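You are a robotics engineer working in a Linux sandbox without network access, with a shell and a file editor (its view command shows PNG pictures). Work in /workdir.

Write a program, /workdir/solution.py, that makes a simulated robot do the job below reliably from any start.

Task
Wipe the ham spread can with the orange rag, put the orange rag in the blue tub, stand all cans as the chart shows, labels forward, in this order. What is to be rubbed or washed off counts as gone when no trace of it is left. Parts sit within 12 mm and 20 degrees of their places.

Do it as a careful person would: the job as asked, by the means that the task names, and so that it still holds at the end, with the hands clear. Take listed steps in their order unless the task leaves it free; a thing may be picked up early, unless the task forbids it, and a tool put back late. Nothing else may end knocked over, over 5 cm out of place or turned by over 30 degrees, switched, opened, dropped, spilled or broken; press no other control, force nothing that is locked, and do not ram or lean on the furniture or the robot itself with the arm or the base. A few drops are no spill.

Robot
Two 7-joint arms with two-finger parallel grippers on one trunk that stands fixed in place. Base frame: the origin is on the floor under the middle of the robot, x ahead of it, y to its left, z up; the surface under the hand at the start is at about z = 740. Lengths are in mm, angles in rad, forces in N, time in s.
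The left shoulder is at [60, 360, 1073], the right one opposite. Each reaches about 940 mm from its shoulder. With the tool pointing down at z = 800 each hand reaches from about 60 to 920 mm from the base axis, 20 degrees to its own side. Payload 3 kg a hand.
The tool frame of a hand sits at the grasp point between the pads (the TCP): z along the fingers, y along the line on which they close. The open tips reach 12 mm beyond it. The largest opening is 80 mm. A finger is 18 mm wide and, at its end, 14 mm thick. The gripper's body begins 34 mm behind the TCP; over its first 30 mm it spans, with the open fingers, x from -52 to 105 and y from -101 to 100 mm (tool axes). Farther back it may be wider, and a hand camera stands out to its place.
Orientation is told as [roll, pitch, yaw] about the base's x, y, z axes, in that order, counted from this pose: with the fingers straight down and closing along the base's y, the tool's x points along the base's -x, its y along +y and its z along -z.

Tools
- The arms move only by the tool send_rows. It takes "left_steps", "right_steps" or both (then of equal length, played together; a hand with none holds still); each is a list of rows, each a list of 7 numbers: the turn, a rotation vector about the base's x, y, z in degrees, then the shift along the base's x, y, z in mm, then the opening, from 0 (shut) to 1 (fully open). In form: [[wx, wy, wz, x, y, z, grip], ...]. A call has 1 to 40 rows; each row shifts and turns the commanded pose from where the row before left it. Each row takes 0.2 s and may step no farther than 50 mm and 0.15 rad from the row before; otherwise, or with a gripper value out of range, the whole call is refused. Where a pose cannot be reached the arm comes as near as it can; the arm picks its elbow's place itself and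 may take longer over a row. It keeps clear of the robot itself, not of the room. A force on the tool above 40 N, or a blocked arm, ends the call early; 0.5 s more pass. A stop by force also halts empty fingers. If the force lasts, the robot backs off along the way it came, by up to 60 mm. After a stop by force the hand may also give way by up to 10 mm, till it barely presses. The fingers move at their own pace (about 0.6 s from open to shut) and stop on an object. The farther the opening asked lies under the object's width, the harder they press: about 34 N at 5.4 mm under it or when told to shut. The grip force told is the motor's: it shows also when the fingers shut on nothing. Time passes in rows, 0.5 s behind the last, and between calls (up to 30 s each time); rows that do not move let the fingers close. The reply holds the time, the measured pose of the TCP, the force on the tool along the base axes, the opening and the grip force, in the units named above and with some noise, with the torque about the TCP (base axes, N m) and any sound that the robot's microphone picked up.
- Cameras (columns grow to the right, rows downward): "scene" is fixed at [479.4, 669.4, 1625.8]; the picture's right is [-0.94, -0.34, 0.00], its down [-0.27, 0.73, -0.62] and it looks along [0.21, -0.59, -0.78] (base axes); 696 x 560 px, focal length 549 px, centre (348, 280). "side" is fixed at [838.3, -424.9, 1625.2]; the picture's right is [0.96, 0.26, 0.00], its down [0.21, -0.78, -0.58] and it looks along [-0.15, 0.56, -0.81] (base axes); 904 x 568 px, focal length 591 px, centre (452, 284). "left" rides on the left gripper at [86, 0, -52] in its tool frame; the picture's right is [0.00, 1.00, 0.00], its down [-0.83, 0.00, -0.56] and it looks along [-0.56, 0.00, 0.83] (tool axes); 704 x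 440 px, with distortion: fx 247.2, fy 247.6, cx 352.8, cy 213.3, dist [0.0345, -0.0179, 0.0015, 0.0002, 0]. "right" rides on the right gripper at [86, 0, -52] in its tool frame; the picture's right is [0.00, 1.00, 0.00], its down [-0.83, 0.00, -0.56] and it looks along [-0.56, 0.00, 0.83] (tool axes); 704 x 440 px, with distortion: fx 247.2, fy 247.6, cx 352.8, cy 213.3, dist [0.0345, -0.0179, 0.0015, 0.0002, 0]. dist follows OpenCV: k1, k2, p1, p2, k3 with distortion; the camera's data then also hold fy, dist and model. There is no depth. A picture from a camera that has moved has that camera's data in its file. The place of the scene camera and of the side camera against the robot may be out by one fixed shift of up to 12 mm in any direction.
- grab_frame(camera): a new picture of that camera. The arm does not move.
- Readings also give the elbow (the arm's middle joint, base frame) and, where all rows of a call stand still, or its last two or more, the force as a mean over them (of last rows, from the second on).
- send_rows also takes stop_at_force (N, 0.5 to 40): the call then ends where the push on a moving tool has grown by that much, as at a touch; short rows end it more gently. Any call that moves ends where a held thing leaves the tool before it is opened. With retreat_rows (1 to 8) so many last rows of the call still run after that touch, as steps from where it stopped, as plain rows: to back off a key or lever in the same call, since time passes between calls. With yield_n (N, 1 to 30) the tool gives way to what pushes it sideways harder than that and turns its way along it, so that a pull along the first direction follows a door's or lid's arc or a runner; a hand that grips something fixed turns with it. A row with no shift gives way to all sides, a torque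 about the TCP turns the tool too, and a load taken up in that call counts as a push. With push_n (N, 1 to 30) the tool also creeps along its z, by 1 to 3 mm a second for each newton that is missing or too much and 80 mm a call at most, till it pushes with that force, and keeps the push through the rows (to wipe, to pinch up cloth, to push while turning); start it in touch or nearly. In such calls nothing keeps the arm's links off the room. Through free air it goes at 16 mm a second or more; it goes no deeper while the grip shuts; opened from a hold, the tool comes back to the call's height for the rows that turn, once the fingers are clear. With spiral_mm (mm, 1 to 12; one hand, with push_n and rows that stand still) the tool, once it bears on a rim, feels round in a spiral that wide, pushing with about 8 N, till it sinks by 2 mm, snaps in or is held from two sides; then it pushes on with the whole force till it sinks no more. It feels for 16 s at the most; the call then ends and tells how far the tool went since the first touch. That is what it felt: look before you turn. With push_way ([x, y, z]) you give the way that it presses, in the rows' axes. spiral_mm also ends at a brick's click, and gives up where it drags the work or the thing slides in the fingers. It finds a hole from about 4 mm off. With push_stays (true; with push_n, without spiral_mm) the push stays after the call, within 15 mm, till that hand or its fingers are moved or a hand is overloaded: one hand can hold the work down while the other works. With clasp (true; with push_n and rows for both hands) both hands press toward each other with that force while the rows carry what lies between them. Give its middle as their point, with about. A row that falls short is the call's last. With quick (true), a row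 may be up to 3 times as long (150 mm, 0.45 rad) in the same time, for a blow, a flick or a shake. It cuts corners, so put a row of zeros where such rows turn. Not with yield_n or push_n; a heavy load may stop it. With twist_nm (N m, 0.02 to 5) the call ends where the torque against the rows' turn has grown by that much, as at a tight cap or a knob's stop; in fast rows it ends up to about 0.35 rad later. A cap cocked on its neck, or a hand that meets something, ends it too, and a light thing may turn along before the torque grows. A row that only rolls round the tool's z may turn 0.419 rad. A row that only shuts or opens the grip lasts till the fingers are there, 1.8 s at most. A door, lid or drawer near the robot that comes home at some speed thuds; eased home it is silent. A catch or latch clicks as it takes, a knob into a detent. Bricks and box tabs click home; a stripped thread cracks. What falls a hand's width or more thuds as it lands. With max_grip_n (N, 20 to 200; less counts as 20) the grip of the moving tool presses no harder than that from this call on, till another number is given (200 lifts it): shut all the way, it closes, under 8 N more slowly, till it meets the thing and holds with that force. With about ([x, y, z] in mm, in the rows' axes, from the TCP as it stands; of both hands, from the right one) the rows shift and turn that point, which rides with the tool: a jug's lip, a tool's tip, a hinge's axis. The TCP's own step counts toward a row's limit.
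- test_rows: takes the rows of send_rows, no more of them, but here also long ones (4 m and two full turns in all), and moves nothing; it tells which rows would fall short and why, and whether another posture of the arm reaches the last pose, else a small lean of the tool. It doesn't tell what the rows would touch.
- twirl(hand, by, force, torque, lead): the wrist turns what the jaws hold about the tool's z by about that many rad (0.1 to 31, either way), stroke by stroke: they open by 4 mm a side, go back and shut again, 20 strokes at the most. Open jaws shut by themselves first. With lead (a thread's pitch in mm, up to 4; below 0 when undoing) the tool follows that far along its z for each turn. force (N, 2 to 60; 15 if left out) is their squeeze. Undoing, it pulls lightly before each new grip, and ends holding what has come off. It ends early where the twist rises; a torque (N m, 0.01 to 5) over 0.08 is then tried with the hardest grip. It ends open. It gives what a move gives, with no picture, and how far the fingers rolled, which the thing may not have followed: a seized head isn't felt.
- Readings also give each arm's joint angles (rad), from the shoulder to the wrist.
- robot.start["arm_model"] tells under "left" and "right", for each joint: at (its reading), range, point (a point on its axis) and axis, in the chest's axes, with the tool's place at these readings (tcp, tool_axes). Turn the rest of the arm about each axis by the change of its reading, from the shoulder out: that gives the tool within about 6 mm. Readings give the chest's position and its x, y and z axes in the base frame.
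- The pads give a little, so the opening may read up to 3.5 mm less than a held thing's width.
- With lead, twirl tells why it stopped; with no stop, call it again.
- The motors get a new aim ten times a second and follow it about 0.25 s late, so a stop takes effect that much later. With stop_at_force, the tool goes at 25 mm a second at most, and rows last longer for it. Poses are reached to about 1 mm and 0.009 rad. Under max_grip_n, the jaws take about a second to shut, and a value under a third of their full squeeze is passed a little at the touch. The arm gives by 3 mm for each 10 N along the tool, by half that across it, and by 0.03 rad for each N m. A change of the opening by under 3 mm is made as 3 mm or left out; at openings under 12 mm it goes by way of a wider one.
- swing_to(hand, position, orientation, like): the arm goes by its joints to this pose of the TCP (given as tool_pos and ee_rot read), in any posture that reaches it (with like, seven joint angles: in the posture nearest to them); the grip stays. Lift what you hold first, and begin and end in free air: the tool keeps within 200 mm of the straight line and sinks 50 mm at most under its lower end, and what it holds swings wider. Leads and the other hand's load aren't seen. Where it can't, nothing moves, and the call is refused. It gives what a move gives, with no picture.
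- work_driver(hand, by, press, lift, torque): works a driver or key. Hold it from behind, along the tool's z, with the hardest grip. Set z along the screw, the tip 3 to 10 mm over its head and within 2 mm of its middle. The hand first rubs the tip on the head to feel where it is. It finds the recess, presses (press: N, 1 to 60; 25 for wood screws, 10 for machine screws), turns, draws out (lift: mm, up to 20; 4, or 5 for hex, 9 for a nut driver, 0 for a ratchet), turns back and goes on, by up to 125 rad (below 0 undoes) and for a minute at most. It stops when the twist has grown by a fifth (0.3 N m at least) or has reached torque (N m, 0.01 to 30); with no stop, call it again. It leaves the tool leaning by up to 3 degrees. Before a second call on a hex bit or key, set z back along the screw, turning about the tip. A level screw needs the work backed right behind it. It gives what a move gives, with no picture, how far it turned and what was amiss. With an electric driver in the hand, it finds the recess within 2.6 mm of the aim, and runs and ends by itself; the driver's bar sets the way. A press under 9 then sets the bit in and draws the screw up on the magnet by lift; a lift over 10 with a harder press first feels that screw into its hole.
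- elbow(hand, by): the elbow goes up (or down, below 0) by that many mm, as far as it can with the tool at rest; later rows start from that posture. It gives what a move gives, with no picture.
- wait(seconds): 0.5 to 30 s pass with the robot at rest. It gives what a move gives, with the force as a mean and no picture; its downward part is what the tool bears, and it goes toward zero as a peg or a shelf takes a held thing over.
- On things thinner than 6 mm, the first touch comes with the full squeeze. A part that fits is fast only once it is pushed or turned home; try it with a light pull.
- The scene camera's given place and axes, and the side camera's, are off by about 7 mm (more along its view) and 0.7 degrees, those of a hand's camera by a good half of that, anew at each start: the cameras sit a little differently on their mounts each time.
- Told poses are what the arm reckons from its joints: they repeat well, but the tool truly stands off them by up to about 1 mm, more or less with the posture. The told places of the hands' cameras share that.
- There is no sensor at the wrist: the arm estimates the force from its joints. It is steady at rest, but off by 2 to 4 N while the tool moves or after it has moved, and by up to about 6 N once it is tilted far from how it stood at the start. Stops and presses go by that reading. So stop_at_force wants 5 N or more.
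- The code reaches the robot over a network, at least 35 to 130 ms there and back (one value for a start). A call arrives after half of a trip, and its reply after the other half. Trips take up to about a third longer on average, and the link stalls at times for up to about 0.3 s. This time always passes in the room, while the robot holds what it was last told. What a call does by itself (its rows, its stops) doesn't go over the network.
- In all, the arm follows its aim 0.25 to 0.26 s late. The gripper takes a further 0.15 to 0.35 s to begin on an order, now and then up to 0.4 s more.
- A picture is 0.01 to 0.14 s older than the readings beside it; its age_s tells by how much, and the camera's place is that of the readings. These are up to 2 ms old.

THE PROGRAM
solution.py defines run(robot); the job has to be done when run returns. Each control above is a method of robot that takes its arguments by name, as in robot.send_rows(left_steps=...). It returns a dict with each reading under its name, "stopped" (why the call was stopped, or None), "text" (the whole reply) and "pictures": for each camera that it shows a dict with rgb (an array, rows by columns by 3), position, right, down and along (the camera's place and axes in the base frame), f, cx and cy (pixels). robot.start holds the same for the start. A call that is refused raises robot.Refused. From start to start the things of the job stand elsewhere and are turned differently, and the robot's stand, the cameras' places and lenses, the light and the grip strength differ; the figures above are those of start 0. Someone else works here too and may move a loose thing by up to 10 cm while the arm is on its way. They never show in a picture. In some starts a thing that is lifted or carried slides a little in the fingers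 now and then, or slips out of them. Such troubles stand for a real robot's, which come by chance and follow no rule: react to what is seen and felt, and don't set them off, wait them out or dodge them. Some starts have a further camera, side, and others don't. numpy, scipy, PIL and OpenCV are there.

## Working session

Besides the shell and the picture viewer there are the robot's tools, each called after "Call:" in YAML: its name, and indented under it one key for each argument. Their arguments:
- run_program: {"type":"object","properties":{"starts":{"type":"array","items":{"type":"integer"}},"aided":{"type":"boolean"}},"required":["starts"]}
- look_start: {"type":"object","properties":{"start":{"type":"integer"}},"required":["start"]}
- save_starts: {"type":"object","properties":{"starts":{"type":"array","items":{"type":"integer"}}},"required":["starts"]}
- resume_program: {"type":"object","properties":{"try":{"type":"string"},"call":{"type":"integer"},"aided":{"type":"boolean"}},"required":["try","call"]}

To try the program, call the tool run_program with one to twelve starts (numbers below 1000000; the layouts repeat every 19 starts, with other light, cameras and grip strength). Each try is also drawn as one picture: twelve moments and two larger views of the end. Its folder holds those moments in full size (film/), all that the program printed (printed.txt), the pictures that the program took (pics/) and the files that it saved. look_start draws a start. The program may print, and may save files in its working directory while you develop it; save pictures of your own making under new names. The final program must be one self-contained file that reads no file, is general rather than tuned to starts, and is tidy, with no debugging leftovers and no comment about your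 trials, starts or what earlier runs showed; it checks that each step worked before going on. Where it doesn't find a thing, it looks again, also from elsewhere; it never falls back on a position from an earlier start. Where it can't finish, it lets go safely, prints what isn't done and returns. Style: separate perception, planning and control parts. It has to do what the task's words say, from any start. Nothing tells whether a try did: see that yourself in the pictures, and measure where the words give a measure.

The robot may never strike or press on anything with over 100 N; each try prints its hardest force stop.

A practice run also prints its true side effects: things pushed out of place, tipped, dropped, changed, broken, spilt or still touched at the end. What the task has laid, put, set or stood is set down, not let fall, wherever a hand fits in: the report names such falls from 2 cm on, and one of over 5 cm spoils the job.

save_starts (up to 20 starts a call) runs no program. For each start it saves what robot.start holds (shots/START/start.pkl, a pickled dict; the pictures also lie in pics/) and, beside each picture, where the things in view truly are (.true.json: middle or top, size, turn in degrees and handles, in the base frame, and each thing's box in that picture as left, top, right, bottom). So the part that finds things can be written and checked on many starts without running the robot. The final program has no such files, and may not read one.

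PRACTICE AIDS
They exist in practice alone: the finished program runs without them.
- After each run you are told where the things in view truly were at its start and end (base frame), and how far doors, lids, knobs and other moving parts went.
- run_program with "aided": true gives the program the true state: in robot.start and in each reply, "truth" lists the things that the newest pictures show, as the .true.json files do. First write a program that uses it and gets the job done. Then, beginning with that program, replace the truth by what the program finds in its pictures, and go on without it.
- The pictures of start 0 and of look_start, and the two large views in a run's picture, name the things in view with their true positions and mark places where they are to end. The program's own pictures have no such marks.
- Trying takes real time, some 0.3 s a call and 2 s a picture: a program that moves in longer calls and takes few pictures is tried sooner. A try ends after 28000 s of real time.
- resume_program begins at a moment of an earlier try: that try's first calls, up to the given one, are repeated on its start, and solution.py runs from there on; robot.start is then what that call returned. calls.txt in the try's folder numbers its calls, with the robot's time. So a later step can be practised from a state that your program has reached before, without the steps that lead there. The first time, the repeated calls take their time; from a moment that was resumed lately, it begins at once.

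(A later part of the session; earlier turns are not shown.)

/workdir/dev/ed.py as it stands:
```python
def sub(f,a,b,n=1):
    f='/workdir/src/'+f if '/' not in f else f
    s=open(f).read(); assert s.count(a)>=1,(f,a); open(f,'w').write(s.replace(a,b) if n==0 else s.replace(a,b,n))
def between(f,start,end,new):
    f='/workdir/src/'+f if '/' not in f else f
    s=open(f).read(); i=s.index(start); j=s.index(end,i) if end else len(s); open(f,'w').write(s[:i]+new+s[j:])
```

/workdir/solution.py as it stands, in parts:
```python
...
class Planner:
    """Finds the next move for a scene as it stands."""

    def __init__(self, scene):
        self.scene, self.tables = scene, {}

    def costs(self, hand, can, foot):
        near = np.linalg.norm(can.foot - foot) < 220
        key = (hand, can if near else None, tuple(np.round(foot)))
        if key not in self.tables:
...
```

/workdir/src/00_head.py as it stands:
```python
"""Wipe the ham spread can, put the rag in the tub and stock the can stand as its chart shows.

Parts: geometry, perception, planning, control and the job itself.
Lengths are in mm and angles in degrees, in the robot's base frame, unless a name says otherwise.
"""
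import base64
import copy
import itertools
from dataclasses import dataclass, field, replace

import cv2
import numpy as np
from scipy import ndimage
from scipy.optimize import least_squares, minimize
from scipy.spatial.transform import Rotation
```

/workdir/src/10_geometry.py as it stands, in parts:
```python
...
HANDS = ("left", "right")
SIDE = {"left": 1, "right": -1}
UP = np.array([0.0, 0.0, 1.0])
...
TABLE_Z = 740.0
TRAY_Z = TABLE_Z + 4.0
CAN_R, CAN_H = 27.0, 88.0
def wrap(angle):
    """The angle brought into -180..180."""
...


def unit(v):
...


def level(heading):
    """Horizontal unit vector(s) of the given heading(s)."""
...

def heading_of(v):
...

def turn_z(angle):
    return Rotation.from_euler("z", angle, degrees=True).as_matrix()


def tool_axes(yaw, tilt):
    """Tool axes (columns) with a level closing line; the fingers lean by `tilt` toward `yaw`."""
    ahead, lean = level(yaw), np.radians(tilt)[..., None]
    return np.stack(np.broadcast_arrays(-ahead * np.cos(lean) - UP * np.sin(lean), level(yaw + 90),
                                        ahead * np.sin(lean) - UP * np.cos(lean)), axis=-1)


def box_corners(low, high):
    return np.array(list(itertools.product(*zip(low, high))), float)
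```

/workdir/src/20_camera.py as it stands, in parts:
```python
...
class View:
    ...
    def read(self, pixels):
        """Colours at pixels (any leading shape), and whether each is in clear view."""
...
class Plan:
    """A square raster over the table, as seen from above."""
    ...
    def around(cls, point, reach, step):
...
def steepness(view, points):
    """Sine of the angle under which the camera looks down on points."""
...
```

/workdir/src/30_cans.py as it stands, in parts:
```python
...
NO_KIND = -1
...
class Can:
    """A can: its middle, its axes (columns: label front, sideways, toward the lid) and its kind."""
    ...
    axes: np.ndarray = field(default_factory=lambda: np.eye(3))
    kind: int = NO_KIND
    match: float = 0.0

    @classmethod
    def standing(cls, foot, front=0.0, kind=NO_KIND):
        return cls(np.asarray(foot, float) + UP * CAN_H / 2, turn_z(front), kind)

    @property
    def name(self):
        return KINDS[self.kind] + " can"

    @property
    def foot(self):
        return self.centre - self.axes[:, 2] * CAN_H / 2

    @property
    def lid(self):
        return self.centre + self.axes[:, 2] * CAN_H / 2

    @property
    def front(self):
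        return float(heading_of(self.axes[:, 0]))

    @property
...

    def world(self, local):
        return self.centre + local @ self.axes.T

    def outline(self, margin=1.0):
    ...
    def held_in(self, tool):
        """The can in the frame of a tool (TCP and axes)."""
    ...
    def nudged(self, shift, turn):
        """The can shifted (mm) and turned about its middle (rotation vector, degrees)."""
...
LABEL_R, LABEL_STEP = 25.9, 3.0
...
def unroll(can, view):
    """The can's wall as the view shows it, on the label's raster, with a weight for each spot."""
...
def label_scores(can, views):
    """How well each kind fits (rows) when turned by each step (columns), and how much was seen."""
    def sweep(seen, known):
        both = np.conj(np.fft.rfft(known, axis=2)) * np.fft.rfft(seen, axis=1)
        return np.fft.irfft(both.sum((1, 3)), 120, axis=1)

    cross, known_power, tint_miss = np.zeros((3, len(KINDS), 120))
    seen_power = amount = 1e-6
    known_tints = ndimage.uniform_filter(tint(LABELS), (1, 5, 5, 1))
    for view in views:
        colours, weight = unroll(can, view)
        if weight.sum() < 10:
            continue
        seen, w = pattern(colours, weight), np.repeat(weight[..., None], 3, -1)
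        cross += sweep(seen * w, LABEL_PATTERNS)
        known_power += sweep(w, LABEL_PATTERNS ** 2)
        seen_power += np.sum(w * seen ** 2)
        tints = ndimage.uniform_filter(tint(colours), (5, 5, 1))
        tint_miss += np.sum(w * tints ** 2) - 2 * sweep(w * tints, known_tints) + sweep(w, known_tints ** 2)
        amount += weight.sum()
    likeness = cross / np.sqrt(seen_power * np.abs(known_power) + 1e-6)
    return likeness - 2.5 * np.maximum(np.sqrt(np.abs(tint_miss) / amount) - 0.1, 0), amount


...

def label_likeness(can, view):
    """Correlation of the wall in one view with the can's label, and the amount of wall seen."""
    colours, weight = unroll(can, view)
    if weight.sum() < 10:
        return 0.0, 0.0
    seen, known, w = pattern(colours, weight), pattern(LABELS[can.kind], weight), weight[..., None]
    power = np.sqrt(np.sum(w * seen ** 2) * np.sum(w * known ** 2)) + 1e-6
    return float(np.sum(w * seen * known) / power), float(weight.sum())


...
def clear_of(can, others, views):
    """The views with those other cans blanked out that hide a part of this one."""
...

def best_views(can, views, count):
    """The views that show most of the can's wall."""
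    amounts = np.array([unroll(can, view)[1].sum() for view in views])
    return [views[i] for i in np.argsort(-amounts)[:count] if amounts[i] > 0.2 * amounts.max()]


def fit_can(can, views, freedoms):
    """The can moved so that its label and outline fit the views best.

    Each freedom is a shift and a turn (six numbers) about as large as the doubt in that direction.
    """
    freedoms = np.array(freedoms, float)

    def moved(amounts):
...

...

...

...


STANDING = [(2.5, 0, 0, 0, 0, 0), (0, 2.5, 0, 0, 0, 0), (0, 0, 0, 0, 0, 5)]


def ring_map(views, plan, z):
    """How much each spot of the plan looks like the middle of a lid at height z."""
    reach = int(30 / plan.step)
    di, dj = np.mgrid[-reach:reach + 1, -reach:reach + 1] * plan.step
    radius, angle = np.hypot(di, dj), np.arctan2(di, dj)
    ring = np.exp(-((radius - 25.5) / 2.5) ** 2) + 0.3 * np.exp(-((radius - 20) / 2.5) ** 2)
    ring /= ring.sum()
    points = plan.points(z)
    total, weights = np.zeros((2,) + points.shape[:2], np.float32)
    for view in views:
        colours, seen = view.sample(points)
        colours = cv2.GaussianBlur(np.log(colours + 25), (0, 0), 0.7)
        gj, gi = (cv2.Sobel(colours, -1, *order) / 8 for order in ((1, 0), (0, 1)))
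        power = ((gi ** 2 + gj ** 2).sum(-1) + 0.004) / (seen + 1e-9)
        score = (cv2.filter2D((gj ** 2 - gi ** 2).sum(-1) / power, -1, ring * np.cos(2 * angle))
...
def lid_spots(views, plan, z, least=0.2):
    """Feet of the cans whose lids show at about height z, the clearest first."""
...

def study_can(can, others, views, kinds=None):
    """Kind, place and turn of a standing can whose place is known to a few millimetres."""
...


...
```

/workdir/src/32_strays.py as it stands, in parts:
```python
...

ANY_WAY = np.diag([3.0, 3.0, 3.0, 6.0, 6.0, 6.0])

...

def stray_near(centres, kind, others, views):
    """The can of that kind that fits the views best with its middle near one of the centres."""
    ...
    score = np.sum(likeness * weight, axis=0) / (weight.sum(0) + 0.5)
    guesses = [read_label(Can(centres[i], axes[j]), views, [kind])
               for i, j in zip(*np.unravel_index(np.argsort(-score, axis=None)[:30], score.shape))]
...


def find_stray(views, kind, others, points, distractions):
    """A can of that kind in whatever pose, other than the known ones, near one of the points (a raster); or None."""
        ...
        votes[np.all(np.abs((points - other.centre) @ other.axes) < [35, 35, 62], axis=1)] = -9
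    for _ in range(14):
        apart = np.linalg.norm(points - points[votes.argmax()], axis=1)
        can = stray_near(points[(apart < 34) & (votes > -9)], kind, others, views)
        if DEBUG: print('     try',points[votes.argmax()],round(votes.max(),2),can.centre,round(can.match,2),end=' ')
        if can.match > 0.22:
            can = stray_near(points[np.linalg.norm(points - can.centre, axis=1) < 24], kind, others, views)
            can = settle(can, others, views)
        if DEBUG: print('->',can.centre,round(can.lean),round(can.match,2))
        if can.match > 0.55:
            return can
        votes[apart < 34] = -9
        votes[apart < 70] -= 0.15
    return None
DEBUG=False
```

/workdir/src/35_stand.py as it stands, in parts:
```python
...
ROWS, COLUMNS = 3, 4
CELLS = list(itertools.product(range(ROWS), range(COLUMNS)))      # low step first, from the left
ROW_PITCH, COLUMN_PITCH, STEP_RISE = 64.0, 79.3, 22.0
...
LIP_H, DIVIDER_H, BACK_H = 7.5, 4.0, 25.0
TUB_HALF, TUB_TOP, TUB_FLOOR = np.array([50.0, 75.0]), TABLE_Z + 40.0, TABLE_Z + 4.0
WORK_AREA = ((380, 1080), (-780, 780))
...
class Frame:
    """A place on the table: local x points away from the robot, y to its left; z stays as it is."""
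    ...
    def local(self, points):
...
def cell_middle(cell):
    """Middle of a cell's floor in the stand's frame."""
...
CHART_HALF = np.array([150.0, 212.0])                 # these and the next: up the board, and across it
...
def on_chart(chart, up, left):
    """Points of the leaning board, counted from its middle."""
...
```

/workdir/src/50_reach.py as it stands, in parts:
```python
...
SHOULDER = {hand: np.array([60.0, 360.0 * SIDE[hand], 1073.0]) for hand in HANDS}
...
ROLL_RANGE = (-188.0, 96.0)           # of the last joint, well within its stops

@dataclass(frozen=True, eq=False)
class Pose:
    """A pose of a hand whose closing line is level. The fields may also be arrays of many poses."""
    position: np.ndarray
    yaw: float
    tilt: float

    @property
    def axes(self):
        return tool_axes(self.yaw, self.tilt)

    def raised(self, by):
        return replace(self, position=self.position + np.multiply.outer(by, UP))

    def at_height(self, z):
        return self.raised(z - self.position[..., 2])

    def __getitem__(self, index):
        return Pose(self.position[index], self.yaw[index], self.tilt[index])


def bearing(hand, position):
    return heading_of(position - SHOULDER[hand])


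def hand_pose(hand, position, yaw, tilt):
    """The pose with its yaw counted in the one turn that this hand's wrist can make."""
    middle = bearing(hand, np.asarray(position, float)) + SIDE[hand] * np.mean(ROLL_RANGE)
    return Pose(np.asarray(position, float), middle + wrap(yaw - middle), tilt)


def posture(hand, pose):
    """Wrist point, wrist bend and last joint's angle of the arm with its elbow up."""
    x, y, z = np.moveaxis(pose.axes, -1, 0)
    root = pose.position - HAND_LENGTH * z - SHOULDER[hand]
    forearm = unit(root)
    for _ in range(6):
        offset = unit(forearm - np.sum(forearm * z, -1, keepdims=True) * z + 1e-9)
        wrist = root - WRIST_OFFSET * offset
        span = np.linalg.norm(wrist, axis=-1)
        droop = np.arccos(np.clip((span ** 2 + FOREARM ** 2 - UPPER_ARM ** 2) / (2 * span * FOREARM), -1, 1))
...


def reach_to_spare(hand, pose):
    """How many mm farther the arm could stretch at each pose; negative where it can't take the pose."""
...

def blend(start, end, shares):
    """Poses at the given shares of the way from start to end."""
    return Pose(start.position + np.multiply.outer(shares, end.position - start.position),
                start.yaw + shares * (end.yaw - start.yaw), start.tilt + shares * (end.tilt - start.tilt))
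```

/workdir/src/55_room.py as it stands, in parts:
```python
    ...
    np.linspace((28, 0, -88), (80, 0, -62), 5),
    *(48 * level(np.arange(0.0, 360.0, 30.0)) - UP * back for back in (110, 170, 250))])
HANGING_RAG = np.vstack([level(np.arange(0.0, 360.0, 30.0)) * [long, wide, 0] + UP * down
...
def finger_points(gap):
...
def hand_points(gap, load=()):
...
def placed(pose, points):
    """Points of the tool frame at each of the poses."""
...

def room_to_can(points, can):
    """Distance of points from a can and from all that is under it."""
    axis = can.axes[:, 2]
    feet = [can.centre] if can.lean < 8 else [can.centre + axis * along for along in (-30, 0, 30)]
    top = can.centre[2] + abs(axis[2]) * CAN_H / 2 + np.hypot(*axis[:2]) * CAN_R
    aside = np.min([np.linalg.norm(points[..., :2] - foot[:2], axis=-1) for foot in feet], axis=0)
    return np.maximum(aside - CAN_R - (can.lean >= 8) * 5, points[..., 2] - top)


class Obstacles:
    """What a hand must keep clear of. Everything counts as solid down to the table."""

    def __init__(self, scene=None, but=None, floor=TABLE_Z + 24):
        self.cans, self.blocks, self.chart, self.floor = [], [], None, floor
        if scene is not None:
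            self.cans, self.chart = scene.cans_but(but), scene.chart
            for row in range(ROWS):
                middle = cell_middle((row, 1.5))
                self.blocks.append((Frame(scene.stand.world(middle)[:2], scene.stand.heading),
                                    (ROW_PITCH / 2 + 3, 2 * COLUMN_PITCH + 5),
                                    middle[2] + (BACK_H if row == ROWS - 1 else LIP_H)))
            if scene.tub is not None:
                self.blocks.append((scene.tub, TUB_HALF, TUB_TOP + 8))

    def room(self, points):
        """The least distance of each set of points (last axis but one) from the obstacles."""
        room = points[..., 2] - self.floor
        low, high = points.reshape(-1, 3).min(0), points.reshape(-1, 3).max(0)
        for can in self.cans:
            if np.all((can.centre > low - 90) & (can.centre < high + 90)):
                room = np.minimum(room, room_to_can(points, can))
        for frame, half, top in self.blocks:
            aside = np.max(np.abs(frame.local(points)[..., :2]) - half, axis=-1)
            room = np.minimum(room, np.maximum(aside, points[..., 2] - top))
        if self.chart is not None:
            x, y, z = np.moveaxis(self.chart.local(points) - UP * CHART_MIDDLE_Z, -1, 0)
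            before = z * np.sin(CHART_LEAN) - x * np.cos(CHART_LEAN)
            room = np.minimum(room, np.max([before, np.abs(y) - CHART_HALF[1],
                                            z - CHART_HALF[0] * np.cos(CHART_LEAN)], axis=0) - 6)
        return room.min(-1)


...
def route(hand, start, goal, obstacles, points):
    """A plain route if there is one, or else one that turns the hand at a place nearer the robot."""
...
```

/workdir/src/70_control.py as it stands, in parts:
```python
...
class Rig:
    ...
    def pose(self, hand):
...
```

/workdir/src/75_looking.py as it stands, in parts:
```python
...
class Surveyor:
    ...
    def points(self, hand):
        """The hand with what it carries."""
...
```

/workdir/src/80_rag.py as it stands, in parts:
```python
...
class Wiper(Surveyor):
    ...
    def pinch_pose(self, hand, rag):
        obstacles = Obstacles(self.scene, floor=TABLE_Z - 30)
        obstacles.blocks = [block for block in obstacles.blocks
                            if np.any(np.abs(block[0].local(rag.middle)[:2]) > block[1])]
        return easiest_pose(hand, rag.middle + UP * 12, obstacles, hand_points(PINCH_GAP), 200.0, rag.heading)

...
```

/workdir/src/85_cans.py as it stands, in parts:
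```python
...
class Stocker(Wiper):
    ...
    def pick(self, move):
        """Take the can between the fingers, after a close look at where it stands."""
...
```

```bash
cd /workdir && cp -r src dev/src_v1 && python3 - <<'E'
exec(open('/workdir/dev/ed.py').read())
# ---------------- geometry
between('10_geometry.py','def turn_z','def box_corners','''def turn_z(angle):
    return np.stack(np.broadcast_arrays(level(angle), level(angle + 90), UP), axis=-1)


def tool_axes(yaw, tilt, bank=0.0):
    """Tool axes (columns): the fingers lean by `tilt` toward `yaw`, and the closing line slopes by `bank`."""
    lean, slope = np.radians(tilt)[..., None], np.radians(bank)[..., None]
    ahead, closing = level(yaw), level(yaw + 90) * np.cos(slope) + UP * np.sin(slope)
    up = np.cross(ahead, closing)
    return np.stack(np.broadcast_arrays(-ahead * np.cos(lean) - up * np.sin(lean), closing,
                                        ahead * np.sin(lean) - up * np.cos(lean)), axis=-1)


def distance(a, b):
    return np.linalg.norm(a - b, axis=-1)


''')
# ---------------- poses
between('50_reach.py','@dataclass(frozen=True, eq=False)\nclass Pose','def posture','''@dataclass(frozen=True, eq=False)
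class Pose:
    """A pose of a hand, with angles as for tool_axes. The fields may also be arrays of many poses."""
    position: np.ndarray
    yaw: float
    tilt: float
    bank: float = 0.0

    @property
    def axes(self):
        return tool_axes(self.yaw, self.tilt, self.bank)

    def shifted(self, shift):
        return replace(self, position=self.position + shift)

    def raised(self, by):
        return self.shifted(np.multiply.outer(by, UP))

    def backed(self, by):
        """Raised in the plane of the pads, so that they slide past what is between them."""
        return self.shifted(by * np.cross(level(self.yaw), self.axes[..., 1]))

    def at_height(self, z):
        return self.raised(z - self.position[..., 2])

    def __getitem__(self, index):
        angles = np.broadcast_arrays(self.yaw, self.tilt, self.bank)
        return Pose(self.position[index], *(angle[index] for angle in angles))


def bearing(hand, position):
    return heading_of(position - SHOULDER[hand])


def hand_pose(hand, position, yaw, tilt, bank=0.0):
    """The pose with its yaw counted in the one turn that this hand's wrist can make."""
    middle = bearing(hand, np.asarray(position, float)) + SIDE[hand] * np.mean(ROLL_RANGE)
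    return Pose(np.asarray(position, float), middle + wrap(yaw - middle), tilt, bank)


def pose_of(hand, position, axes):
    """The pose(s) with the given tool axes."""
    return hand_pose(hand, position, heading_of(axes[..., 1]) - 90,
                     np.degrees(np.arctan2(-axes[..., 2, 0], -axes[..., 2, 2])),
                     np.degrees(np.arcsin(np.clip(axes[..., 2, 1], -1, 1))))


''')
between('50_reach.py','def blend',None,'''def blend(start, end, shares):
    """Poses at the given shares of the way from start to end."""
    return Pose(*(a + np.multiply.outer(shares, b - a) for a, b in zip(astuple(start), astuple(end))))
''')
sub('00_head.py','from dataclasses import dataclass','from collections import Counter\nfrom dataclasses import astuple, dataclass')
# ---------------- cans
sub('30_cans.py','''    def world(self, local):
        return self.centre''','''    @property
    def upright(self):
        return self.lean < 6

    def flipped(self):
        return replace(self, axes=self.axes * [1, -1, -1])

    def world(self, local):
        return self.centre''')
sub('30_cans.py','''    """How well each kind fits (rows) when turned by each step (columns), and how much was seen."""''','''    """For each kind (rows) and step of turn (columns): how like the print is and how unlike the colours are."""''')
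between('30_cans.py','    likeness = cross /','def label_likeness','''    likeness = cross / np.sqrt(seen_power * np.abs(known_power) + 1e-6) * min(1.0, amount / 120)
    return likeness, 2.5 * np.maximum(np.sqrt(np.abs(tint_miss) / amount) - 0.1, 0)


def read_label(can, views):
    """The can turned about its own axis as the pictures show it, and with its kind if it had none."""
    scores, off_colour = label_scores(can, views)
    if can.kind == NO_KIND:
        scores -= off_colour
    kind = int(scores.max(1).argmax()) if can.kind == NO_KIND else can.kind
    return replace(can, axes=can.axes @ turn_z(scores[kind].argmax() * LABEL_STEP), kind=kind,
                   match=float(scores[kind].max()))


def best_reading(guesses, views):
    return max((read_label(guess, views) for guess in guesses), key=lambda reading: reading.match)


''')
between('30_cans.py','def best_views','def fit_can','''def best_views(can, others, views, count):
    """The views that show most of the can's wall, with the other cans blanked out."""
    views = clear_of(can, others, sorted(views, key=lambda view: distance(view.position, can.centre))[:9])
    amounts = np.array([unroll(can, view)[1].sum() for view in views])
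    return [views[i] for i in np.argsort(-amounts)[:count] if amounts[i] >= 0.2 * amounts.max()]


''')
sub('30_cans.py','''(0, 0, 0, 0, 0, 5)]
''','''(0, 0, 0, 0, 0, 5)]
ANY_WAY = np.diag([3.0, 3.0, 3.0, 6.0, 6.0, 6.0])
SURE_MATCH, GOOD_MATCH = 0.45, 0.8


def better_fit(usual, unusual):
    """The usual fit, unless the other one matches clearly better."""
    return unusual if unusual.match > max(usual.match + 0.1, SURE_MATCH + 0.05) else usual


def fit_freely(can, others, views):
    """The best fit of a can in any pose, from a rough guess of its middle and axis."""
    for _ in range(3):
        chosen = best_views(can, others, views, 4)
        can = fit_can(read_label(can, chosen), chosen, ANY_WAY)
    return can
''')
between('30_cans.py','def study_can',None,'''def study_can(can, others, views):
    """Kind, place and turn of a can on end whose place is known to a few millimetres."""
    views = best_views(can, others, views, 3)
    guesses = [can.nudged((*shift, 0), (0, 0, 0)) for shift in itertools.product((-3, 0, 3), repeat=2)]
    return fit_can(best_reading(guesses, views), views, STANDING)


def can_under_lid(guess, others, views):
    """The can that belongs to a lid: as a rule it stands, but it may lean or be upside down."""
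    can = study_can(guess, others, views)
    if can.match < GOOD_MATCH:
        can = better_fit(can, study_can(guess.flipped(), others, views))
    if 0.3 < can.match < 0.65:
        can = better_fit(can, fit_freely(can, others, views))
    return can


def find_again(can, others, view):
    """The standing can as one close picture shows it, or None if it is not where it should be."""
    if steepness(view, can.lid) < 0.5:                  # the lid shows too flat: go by the label
        seen = study_can(can, others, [view])
        return seen if seen.match > SURE_MATCH else None
    views = clear_of(can, others, [view])
    shifts = [foot + UP * CAN_H - can.lid for foot in lid_spots(views, Plan.around(can.lid, 48, 1.5), can.lid[2], 0.25)]
    for shift in shifts:
        if np.linalg.norm(shift) < 14:
            guess = replace(can, centre=can.centre + shift)
            seen = fit_can(guess, views, STANDING)
            return seen if seen.match > GOOD_MATCH else better_fit(seen, study_can(guess, others, [view]))
    return None


def between_pads(held):
    """A can given in the tool's frame, centred and squared as the pads hold it."""
    axis = held.axes[:, 2]
    return held.nudged(held.centre * [0, -1, 0], np.degrees(np.cross(axis, unit(axis * [1, 0, 1]))))


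def fit_held(can, view, doubt):
    """A can between the fingers, which let it slide, pivot about the pads and spin."""
    tcp, axes = view.tool
    along, closing = can.axes[:, 2], axes[:, 1]
    across, swing = np.cross(closing, along), np.cross(closing, can.centre - tcp) * np.radians(1.0)
    freedoms = [(*1.5 * across, 0, 0, 0), (*0.6 * closing, 0, 0, 0), (0, 0, 0, *3 * along)]
    if doubt:
        freedoms += [(*doubt * along, 0, 0, 0), (*doubt * swing, *doubt * closing)]
    seen = fit_can(can, [view], freedoms)
    if seen.match > min(GOOD_MATCH, can.match - 0.08):
        return seen

    def slid(down, aside, angle):
        arm = Rotation.from_rotvec(angle * closing, degrees=True).apply(can.centre - tcp - down * along + aside * across)
        return can.nudged(tcp + arm - can.centre, angle * closing)

    guesses = itertools.starmap(slid, itertools.product(range(-4, 21, 4), range(-8, 9, 4), range(-48, 49, 6)))
    return better_fit(seen, fit_can(best_reading(guesses, [view]), [view], freedoms))
''')
# ---------------- strays
between('32_strays.py','ANY_WAY =','def stray_near','')
between('32_strays.py','    guesses = [read_label(Can(centres','def find_stray','''    best = np.unravel_index(np.argsort(-score, axis=None)[:30], score.shape)
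    return best_reading([Can(centres[i], axes[j], kind) for i, j in zip(*best)], views)


''')
between('32_strays.py','    for _ in range(14):',None,'''    for _ in range(14):
        apart = distance(points, points[votes.argmax()])
        can = stray_near(points[(apart < 34) & (votes > -9)], kind, others, views)
        if can.match > 0.25:
            can = fit_freely(stray_near(points[distance(points, can.centre) < 24], kind, others, views), others, views)
            if can.match > 0.55 and read_label(replace(can, kind=NO_KIND), best_views(can, others, views, 4)).kind == kind:
                return can
        votes[apart < 34] = -9
        votes[apart < 70] -= 0.15
    return None


def find_stray_again(can, others, view):
    """A can that may have rolled a little, as one close picture shows it; or None."""
    seen = fit_freely(can, others, [view])
    if seen.match < GOOD_MATCH:
        centres = Plan.around(can.centre, 48, 6.0).points(can.centre[2]).reshape(-1, 3)
        seen = better_fit(seen, fit_freely(stray_near(centres, can.kind, others, [view]), others, [view]))
    return seen if seen.match > SURE_MATCH else None
''')
E
cat > src/45_scene.py <<'E'


# ======================================================================================
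# Perception: what is known of the scene as a whole
# ======================================================================================

TRAY_MARGIN, TRAY_TOP = 44.0, TABLE_Z + 22.0          # the rim, round the middles of the outer cans


@dataclass(eq=False)
class Scene:
    """The things on the table as last seen."""
    stand: Frame
    chart: Frame                      # a guess until the chart has been read
    wanted: dict = None               # the kind of can for each cell
    tub: Frame = None
    rag: Rag = None
    overhang: float = np.inf          # mm of the tub's rim under the rag; infinite if the rag isn't in it
    cans: list = field(default_factory=list)
    trays: list = field(default_factory=list)           # frame and half size of each
    stocked: set = field(default_factory=set)           # the cells in which a can has been set down
    bare_spots: list = field(default_factory=list)      # where a can may be stood for a new grip
    bad_grips: list = field(default_factory=list)       # hand and pose of each grip that went wrong

    @property
    def forward(self):
        return self.stand.heading + 180.0

    def cell_foot(self, cell):
        return self.stand.world(cell_middle(cell))

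    def cell_of(self, can):
        """The cell that the can stands in or on, or None."""
        cell = min(CELLS, key=lambda cell: distance(self.cell_foot(cell), can.foot))
        return cell if distance(self.cell_foot(cell), can.foot) < 35 else None

    def stands_firm(self, can):
        """Whether the can stands upright on the table, in a tray or in a cell."""
        return can.upright and (can.foot[2] < TRAY_Z + 6 or self.cell_of(can) is not None)

    def is_home(self, can):
        """Whether the can has been stood as the chart shows, with a good margin to what is allowed."""
        cell = self.cell_of(can)
        return (cell in self.stocked and self.wanted[cell] == can.kind and can.lean < 4
                and distance(self.cell_foot(cell), can.foot) < 8.5 and abs(wrap(can.front - self.forward)) < 11)

    def open_cells(self):
        done = {self.cell_of(can) for can in self.cans if self.is_home(can)}
        return [cell for cell in CELLS if cell not in done]

    def missing_kinds(self, cans):
        return list((Counter(self.wanted.values()) - Counter(can.kind for can in cans)).elements())

    def off_stand(self, point):
        """How far a point lies outside the stand's outline; negative within it."""
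        return float(np.max(np.abs(self.stand.local(point)[:2]) - [1.5 * ROW_PITCH, 2 * COLUMN_PITCH]))

    def off_tub(self, point):
        """How far a point lies outside the tub's outline; negative within it."""
        return float(np.max(np.abs(self.tub.local(point)[:2]) - TUB_HALF))

    def cans_but(self, can):
        return [other for other in self.cans if other is not can]


def find_cans(views, scene):
    """All cans on the table; while one is missing, also the lids whose labels can't be read, without a kind."""
    feet = [foot for foot in lid_spots(views, Plan(*WORK_AREA, 2.0), TRAY_Z + CAN_H, 0.27)
            if scene.off_stand(foot) > 15]
    for cell in CELLS:
        middle = scene.cell_foot(cell)
        feet += [foot for foot in lid_spots(views, Plan.around(middle, 60, 2.0), middle[2] + CAN_H, 0.27)
                 if distance(foot, middle) < 28][:1]
    lids = [Can.standing(foot) for foot in feet]
    missed = [Can.standing(can.foot) for can in scene.cans
              if can.upright and all(distance(can.foot, foot) > 40 for foot in feet)]
    studied = [can_under_lid(guess, lids, views) for guess in lids + missed]
    cans = [can for can in studied if can.match > SURE_MATCH]

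    space = scene.stand.world(np.mgrid[-300:176:7.5, -620:621:7.5, CAN_R:205:7.5].T.reshape(-1, 64, 3) + UP * TABLE_Z)
    board = on_chart(scene.chart, *np.mgrid[-1:1:7j, -1:1:7j].reshape(2, -1) * CHART_HALF[:, None])
    for kind in scene.missing_kinds(cans):
        cans += filter(None, [find_stray(views, kind, cans, space, [board])])

    unread = [lid for lid in lids if all(distance(lid.centre[:2], can.centre[:2]) > 50 for can in cans)]
    return cans + unread[:len(scene.missing_kinds(cans))]


def find_trays(scene):
    """The delivery trays, told from the cans that fill them on each side of the stand."""
    trays = []
    for side in (1, -1):
        feet = [can.foot[:2] for can in scene.cans if can.upright and can.kind != NO_KIND
                and scene.off_stand(can.foot) > 0 and side * scene.stand.local(can.foot)[1] > 0]
        if len(feet) > 3:
            middle, size, heading = cv2.minAreaRect(np.array(feet, np.float32))
            trays.append((Frame(np.array(middle), heading), np.array(size) / 2 + TRAY_MARGIN))
    return trays
E
python3 - <<'E'
exec(open('/workdir/dev/ed.py').read())
sub('55_room.py','for back in (110, 170, 250)','for back in (110, 155, 200, 250)')
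between('55_room.py','def room_to_can','        if self.chart is not None','''def room_to_can(points, can):
    """Distance of points from a can and from all that is under it."""
    axis = can.axes[:, 2] * (1 if can.axes[2, 2] > 0 else -1)
    cos, sin = axis[2], np.hypot(*axis[:2])
    if sin < 0.02:
        return np.maximum(distance(points[..., :2], can.centre[:2]) - CAN_R, points[..., 2] - can.centre[2] - CAN_H / 2)
    x, y, z = np.moveaxis((points - can.centre) @ turn_z(heading_of(axis)), -1, 0)
    aside = np.maximum(np.hypot(np.maximum(np.abs(x) - sin * CAN_H / 2, 0), y) - CAN_R,
                       np.abs(x) - sin * CAN_H / 2 - cos * CAN_R)
    return np.max([aside, np.hypot(np.maximum(z * cos - x * sin, 0), y) - CAN_R, z * cos + x * sin - CAN_H / 2], axis=0)


@dataclass(frozen=True, eq=False)
class Block:
    """A box on the table; a hollow one has only its walls."""
    frame: Frame
    half: np.ndarray
    top: float
    hollow: bool = False

    def room(self, points):
        aside = np.max(np.abs(self.frame.local(points)[..., :2]) - self.half, axis=-1)
        return np.maximum(np.abs(aside + 2) - 4 if self.hollow else aside, points[..., 2] - self.top)


def stand_blocks(stand):
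    """The steps of the stand up to their lips, and its back wall."""
    steps = [(cell_middle((row, 1.5)) + UP * LIP_H, ROW_PITCH / 2 + 3) for row in range(ROWS)]
    back = (cell_middle((ROWS - 1, 1.5)) + [ROW_PITCH / 2, 0, BACK_H], 6.0)
    return [Block(Frame(stand.world(top)[:2], stand.heading), np.array([half, 2 * COLUMN_PITCH + 5]), top[2])
            for top, half in steps + [back]]


LOW_FLOOR = TRAY_Z + 2.0


class Obstacles:
    """What a hand must keep clear of. Everything counts as solid down to the table."""

    def __init__(self, scene=None, but=None, floor=TRAY_TOP + 2):
        self.cans, self.blocks, self.chart, self.floor = [], [], None, floor
        if scene is not None:
            self.cans, self.chart = scene.cans_but(but), scene.chart
            self.blocks = stand_blocks(scene.stand) + [Block(*tray, TRAY_TOP, True) for tray in scene.trays]
            if scene.tub is not None:
                self.blocks.append(Block(scene.tub, TUB_HALF, TUB_TOP + 3, True))

    def room(self, points):
        """The least distance of each set of points (last axis but one) from the obstacles."""
        room = points[..., 2] - self.floor
        low, high = points.reshape(-1, 3).min(0), points.reshape(-1, 3).max(0)
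        for can in self.cans:
            if np.all((can.centre > low - 90) & (can.centre < high + 90)):
                room = np.minimum(room, room_to_can(points, can))
        for block in self.blocks:
            if block.top > max(self.floor, low[2] - 70):
                room = np.minimum(room, block.room(points))
''')
sub('80_rag.py','''        obstacles.blocks = [block for block in obstacles.blocks
                            if np.any(np.abs(block[0].local(rag.middle)[:2]) > block[1])]
''','''        obstacles.blocks = [block for block in obstacles.blocks if block.room(rag.middle * [1, 1, 0]) > 25]
''')
E
cat > src/60_moves.py <<'E'


# ======================================================================================
# Planning: grips on a can
# ======================================================================================

YAW_STEP = 5.0
TILTS, DEPTHS = (0.0, 12, -12, 22, -22, 30, -30, 37, -37, 45, -45), (20.0, 15, 11)
GRIPS = np.meshgrid(np.arange(0, 360, YAW_STEP), TILTS, DEPTHS, indexing="ij")      # depth: of the TCP under the lid
OPEN_GAP, STRAY_GAP, RELEASE_GAP = 67.0, 70.0, 62.0
PALM = 32.5                           # how far a can may reach behind the TCP
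HOVER, LIFT = 62.0, CAN_H + 15.0


@dataclass(frozen=True, eq=False)
class Move:
    """A can taken by one hand at a pose, and set down as `goal` shows it."""
    hand: str
    can: Can
    pick: Pose
    goal: Can

    @property
    def held(self):
        return self.can.held_in((self.pick.position, self.pick.axes))


def resting_pose(hand, held, goal):
    """The pose of the hand that brings a held can (given in the tool's frame) to the goal(s)."""
    axes = goal.axes @ held.axes.T
    return pose_of(hand, goal.centre - axes @ held.centre, axes)


def pose_costs(hand, poses, obstacles, points, least_room, allowed=True):
    """How awkward it is to take or leave a can at each of the poses; infinite where it can't be done."""
    spare = np.minimum(reach_to_spare(hand, poses), reach_to_spare(hand, poses.raised(LIFT)))
    costs, fits = np.full(spare.shape, np.inf), (spare > 1.5) & allowed
    if fits.any():
        poses = poses[fits]
        wrist, _, roll = posture(hand, poses)
        room = np.minimum(obstacles.room(placed(poses, points)), obstacles.room(wrist[:, None]) - 60)
        costs[fits] = np.where(room < least_room, np.inf,
                               np.abs(poses.tilt) / 15 * np.where(poses.tilt < 0, 1.3, 1.0) + np.abs(poses.bank) / 15
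                               + 0.3 * np.maximum(10 - room, 0) + np.maximum(1.3 - spare[fits] / 20, 0) ** 2
                               + ((roll - np.mean(ROLL_RANGE)) / np.ptp(ROLL_RANGE) * 2) ** 4)
    return costs


def standing_grips(hand, foot, obstacles):
    """The poses of GRIPS on a can that stands at foot, and their costs."""
    yaw, tilt, depth = GRIPS
    poses = hand_pose(hand, foot + UP * (CAN_H - depth[..., None]), yaw, tilt)
    clears_palm = np.abs(level(tilt)[..., 1]) * CAN_R + level(tilt)[..., 0] * depth < PALM
    return poses, pose_costs(hand, poses, obstacles, hand_points(OPEN_GAP - 2), 3.5, clears_palm) + (20 - depth) / 8


CLOSING_HAND = hand_points(STRAY_GAP, finger_points(2 * CAN_R + 2))


def stray_grips(hand, can, obstacles):
    """Grips from all sides near both ends of a can in any pose, and their costs; a row for each slant to its axis."""
    slant, turn, shallow = (grid.reshape(len(grid), -1) for grid in np.meshgrid(
        np.arange(-180.0, 180.0, 15.0), np.arange(0.0, 360.0, 7.5), (0.0, 4.0, 8.0), indexing="ij"))
    height = np.where(np.abs(slant) <= 90, 1, -1) * (CAN_H / 2 - np.where(np.abs(wrap(2 * slant)) < 80, 19, 14))
    offset = -level(turn) * (shallow * level(slant)[..., 1].round())[..., None]
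    poses = pose_of(hand, can.world(height[..., None] * UP + offset), can.axes @ tool_axes(turn, slant))
    allowed = (np.abs(poses.bank) < 36) & (np.abs(poses.tilt) < 62)
    costs = [pose_costs(hand, poses.backed(by), obstacles, CLOSING_HAND, 1.5, allowed) for by in (0.0, 30.0)]
    return poses, np.max(costs, axis=0) + shallow / 5


# ======================================================================================
# Planning: which can goes where next
# ======================================================================================

REGRIP_COST, LAYING_COST = 2.5, 10.0


class Planner:
    """Finds the next move for a scene as it stands."""

    def __init__(self, scene):
        self.scene, self.tables = scene, {}

    def distrust(self, hand, poses):
        """A cost on poses like those at which something went wrong."""
        return sum(1.5 * (distance(poses.position, bad.position) < 15) * (np.abs(poses.yaw - bad.yaw) < 25)
                   * (1 + (np.abs(poses.tilt - bad.tilt) + np.abs(poses.bank - bad.bank) < 12))
                   for bad_hand, bad in self.scene.bad_grips if bad_hand == hand)

    def grips(self, hand, can, foot):
        """Poses and costs of the grips on the can if it stood at foot."""
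        key = (hand, can if distance(can.foot, foot) < 220 else None, tuple(np.round(foot)))
        if key not in self.tables:
            poses, costs = standing_grips(hand, foot, Obstacles(self.scene, but=can))
            self.tables[key] = poses, costs + self.distrust(hand, poses)
        return self.tables[key]

    def is_free(self, can, foot):
        return (self.scene.off_tub(foot) > CAN_R + 8
                and all(room_to_can(foot - UP * 500, other) > CAN_R + 2 for other in self.scene.cans_but(can)))

    def spots_for(self, can):
        scene = self.scene
        spots = scene.bare_spots + [scene.cell_foot(cell) for cell in scene.open_cells()]
        return [spot for spot in spots if self.is_free(can, spot)]

    def between(self, can, start, end):
        """Costs by hand, step of turn and grip of taking the standing can from one foot to another."""
        ends = [[self.grips(hand, can, foot)[1] for foot in (start, end)] for hand in HANDS]
        return np.array([[pick + np.roll(place, -steps, axis=0) for steps in range(len(pick))] for pick, place in ends])

    def direct(self, can, foot, front, extra=0.0):
        """The best few moves that take a standing can to foot with its label toward front, with their costs."""
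        costs = self.between(can, can.foot, foot)[:, round(wrap(front - can.front) / YAW_STEP)]
        for hand, table in zip(HANDS, costs):
            for index in zip(*np.unravel_index(np.argsort(table, axis=None)[:24:2], table.shape)):
                yield table[index] + extra, Move(hand, can, self.grips(hand, can, can.foot)[0][index],
                                                 Can.standing(foot, front, can.kind))

    def by_way_of(self, can, spot, foot=None):
        """Moves to a spot; with foot, they turn the can so that a second move can take it on to there."""
        first = self.between(can, can.foot, spot).min((0, 2, 3, 4))
        second = np.zeros_like(first)
        if foot is not None:
            onward = ndimage.maximum_filter1d(self.between(can, spot, foot).min((0, 2, 3, 4)), 3, mode="wrap")
            second = onward[(round((self.scene.forward - can.front) / YAW_STEP) - np.arange(len(first))) % len(first)]
        best = np.argmin(first + second)
        return self.direct(can, spot, can.front + best * YAW_STEP, second[best] + REGRIP_COST)

    def first_workable(self, candidates):
        """The cheapest of the moves for which there is a way through the air, or None."""
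        for cost, move in sorted(candidates, key=lambda candidate: candidate[0]):
            if np.isfinite(cost) and route(move.hand, move.pick,
                                           resting_pose(move.hand, move.held, move.goal).raised(LIFT),
                                           Obstacles(self.scene, but=move.can),
                                           hand_points(2 * CAN_R, move.held.outline())):
                return move
        return None

    def stocking_move(self):
        """A move toward filling the lowest open step that can be filled, or None."""
        scene = self.scene
        loose = [can for can in scene.cans if scene.stands_firm(can) and not scene.is_home(can)]
        for row in range(ROWS):
            jobs = [(can, scene.cell_foot(cell)) for cell in scene.open_cells() for can in loose
                    if cell[0] == row and can.kind == scene.wanted[cell] and self.is_free(can, scene.cell_foot(cell))]
            moves = [found for can, foot in jobs for found in self.direct(can, foot, scene.forward)]
            move = self.first_workable(found for found in moves if found[0] < 2 * REGRIP_COST)
            if move is None:
                move = self.first_workable(moves + [found for can, foot in jobs for spot in self.spots_for(can)
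                                                    for found in self.by_way_of(can, spot, foot)])
            if move:
                return move
        return None

    def clearing_move(self, cans, point, reach):
        """A move that takes one of the standing cans off the stand and out of reach of a point, or None."""
        spots = [spot for spot in self.scene.bare_spots if distance(spot[:2], point[:2]) > reach]
        return self.first_workable(found for can in cans for spot in spots if self.is_free(can, spot)
                                   for found in self.by_way_of(can, spot))

    def resting_places(self, held, can):
        """Many goals for a held can: upright on a free spot if its lid can be on top, or else lying in a tray."""
        axis, yaws = held.axes[:, 2], np.arange(0.0, 360.0, 10.0)
        tilt = np.degrees(np.arctan2(-axis[0], -axis[2]))
        centres = [spot + UP * CAN_H / 2 for spot in self.spots_for(can)]
        if not -92 < tilt < 55:
            tilt -= 90 * np.sign(tilt)
            centres = [frame.world([*share * half, TRAY_Z + CAN_R]) for frame, half in self.scene.trays
                       for share in itertools.product((-0.35, 0.0, 0.35), repeat=2)]
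        return Can(np.repeat(np.reshape(centres, (-1, 3)), len(yaws), axis=0),
                   np.tile(tool_axes(yaws, tilt) @ held.axes, (len(centres), 1, 1)))

    def best_rest(self, hand, held, can=None):
        """The cost and the goal of the easiest way to set a held can down anywhere."""
        goals = self.resting_places(held, can)
        if not len(goals.centre):
            return np.inf, None
        poses = resting_pose(hand, held, goals)
        fits = Obstacles(self.scene, can, floor=0.0).room(placed(poses.raised(LIP_H + 2), held.outline(0.0))) > 1
        costs = pose_costs(hand, poses, Obstacles(self.scene, can, LOW_FLOOR), hand_points(RELEASE_GAP), 3.0, fits)
        costs += self.distrust(hand, poses) + 1.0 * (goals.centre[:, 2] > TRAY_Z + CAN_H / 2 + 5)
        goal = Can(goals.centre[costs.argmin()], goals.axes[costs.argmin()], held.kind)
        return costs.min() + LAYING_COST * (not goal.upright), goal

    def rescues(self, can, obstacles):
        """Moves that stand a stray can up or, failing that, lay it in a tray; with their costs."""
        lies_in_tray = abs(can.lean - 90) < 5 and abs(can.centre[2] - TRAY_Z - CAN_R) < 2
        for hand in HANDS:
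            poses, costs = stray_grips(hand, can, obstacles)
            for row, table in enumerate(costs + self.distrust(hand, poses)):
                if np.isfinite(table.min()):
                    move = Move(hand, can, poses[row, table.argmin()], can)
                    cost, goal = self.best_rest(hand, move.held, can)
                    if np.isfinite(cost) and (goal.upright or not lies_in_tray):
                        yield table.min() + cost, replace(move, goal=goal)

    def rescue_move(self, can):
        """A move that takes up a stray can, or one of the cans that bar the way to it; or None."""
        scene, obstacles = self.scene, Obstacles(self.scene, can, LOW_FLOOR)
        move = self.first_workable(self.rescues(can, obstacles))
        if move:
            return move
        movable = [other for other in obstacles.cans if scene.stands_firm(other) and other.kind != NO_KIND]
        obstacles.cans = [other for other in obstacles.cans if other not in movable]
        ways = [(cost, [other for other in movable if room_to_can(placed(way.pick, CLOSING_HAND), other).min() < 4])
                for cost, way in self.rescues(can, obstacles)]
        for _, barring in sorted(ways, key=lambda way: way[0] + 2 * REGRIP_COST * len(way[1]))[:4]:
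            move = self.clearing_move(barring, can.centre, 170.0)
            if move:
                return move
        return None

    def next_move(self):
        """First pick up strays, then stock the stand; if it is blocked, take wrong cans out of it."""
        scene = self.scene
        strays = sorted((can for can in scene.cans if not scene.stands_firm(can)), key=lambda can: -can.centre[2])
        misplaced = [can for can in scene.cans if scene.stands_firm(can) and scene.cell_of(can)
                     and can.kind != NO_KIND and not scene.is_home(can)]
        return (next(filter(None, map(self.rescue_move, strays)), None) or self.stocking_move()
                or self.clearing_move(misplaced, scene.stand.origin, 0.0))
E
cat dev/t_plan.py
```

```text
exec(open('/workdir/dev/lib.py').read()); exec(open('/workdir/dev/layouts.py').read())
for s in map(int,sys.argv[1:]):
    rng=np.random.default_rng(s); T=shot(s%19); tub=[x for x in T if x['name']=='rag tub'][0]; tub=Frame(np.array(tub['top'][:2]),tub['yaw']+90)
    st=Frame(np.array(ST[s%19][:2]),ST[s%19][2]) if s%19 in ST else Frame(tub.world([182,90,0])[:2],tub.heading-1)
    ch=Frame(st.world([rng.uniform(223,278),rng.uniform(-100,100),0])[:2],st.heading+rng.uniform(-12,12))
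    cans=[Can.standing([*x['centre'][:2],744],x['yaw']-90+(rng.uniform(0,360) if s>18 else 0),KINDS.index(x['name'][:-4])) for x in T if ' can' in x['name']]
    if s>18:
        for side in (1,-1):
            d=np.r_[rng.uniform(-15,20),0,0]
            for c in cans:
                if side*st.local(c.centre)[1]>0: c.centre=c.centre+d
    sc=Scene(st,ch,dict(zip(CELLS,[2,2,2,0,5,3,3,3,1,1,4,4])),tub,cans=cans)
    sc.bare_spots=[np.r_[[x for x in T if x['name']=='orange rag'][0]['centre'][:2],740.]]
    out=[]; t=time.time()
    while sc.open_cells() and len(out)<25:
        mv=Planner(sc).next_move()
        if mv is None: print('STUCK',sc.open_cells(),[(c.kind,c.centre[:2].round()) for c in sc.cans if not sc.is_home(c)]); break
        new=Can.standing(mv.foot,mv.front,mv.can.kind)
        if sc.cell_of(mv.can) is None and mv.can.foot[2]>742: sc.bare_spots.append(mv.can.foot)
        sc.cans[sc.cans.index(mv.can)]=new; c=sc.cell_of(new)
        out.append(f"{mv.hand[0]}{mv.can.kind}>{'%d%d'%c if c else ''}{'' if sc.is_home(new) else '*'}"+(f" t{mv.tilt:.0f}" if mv.tilt else '')+(f" d{mv.depth:.0f}" if mv.depth<20 else ''))
    print(s,f'{time.time()-t:.0f}s',len(out),'|'.join(out),flush=True)
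```

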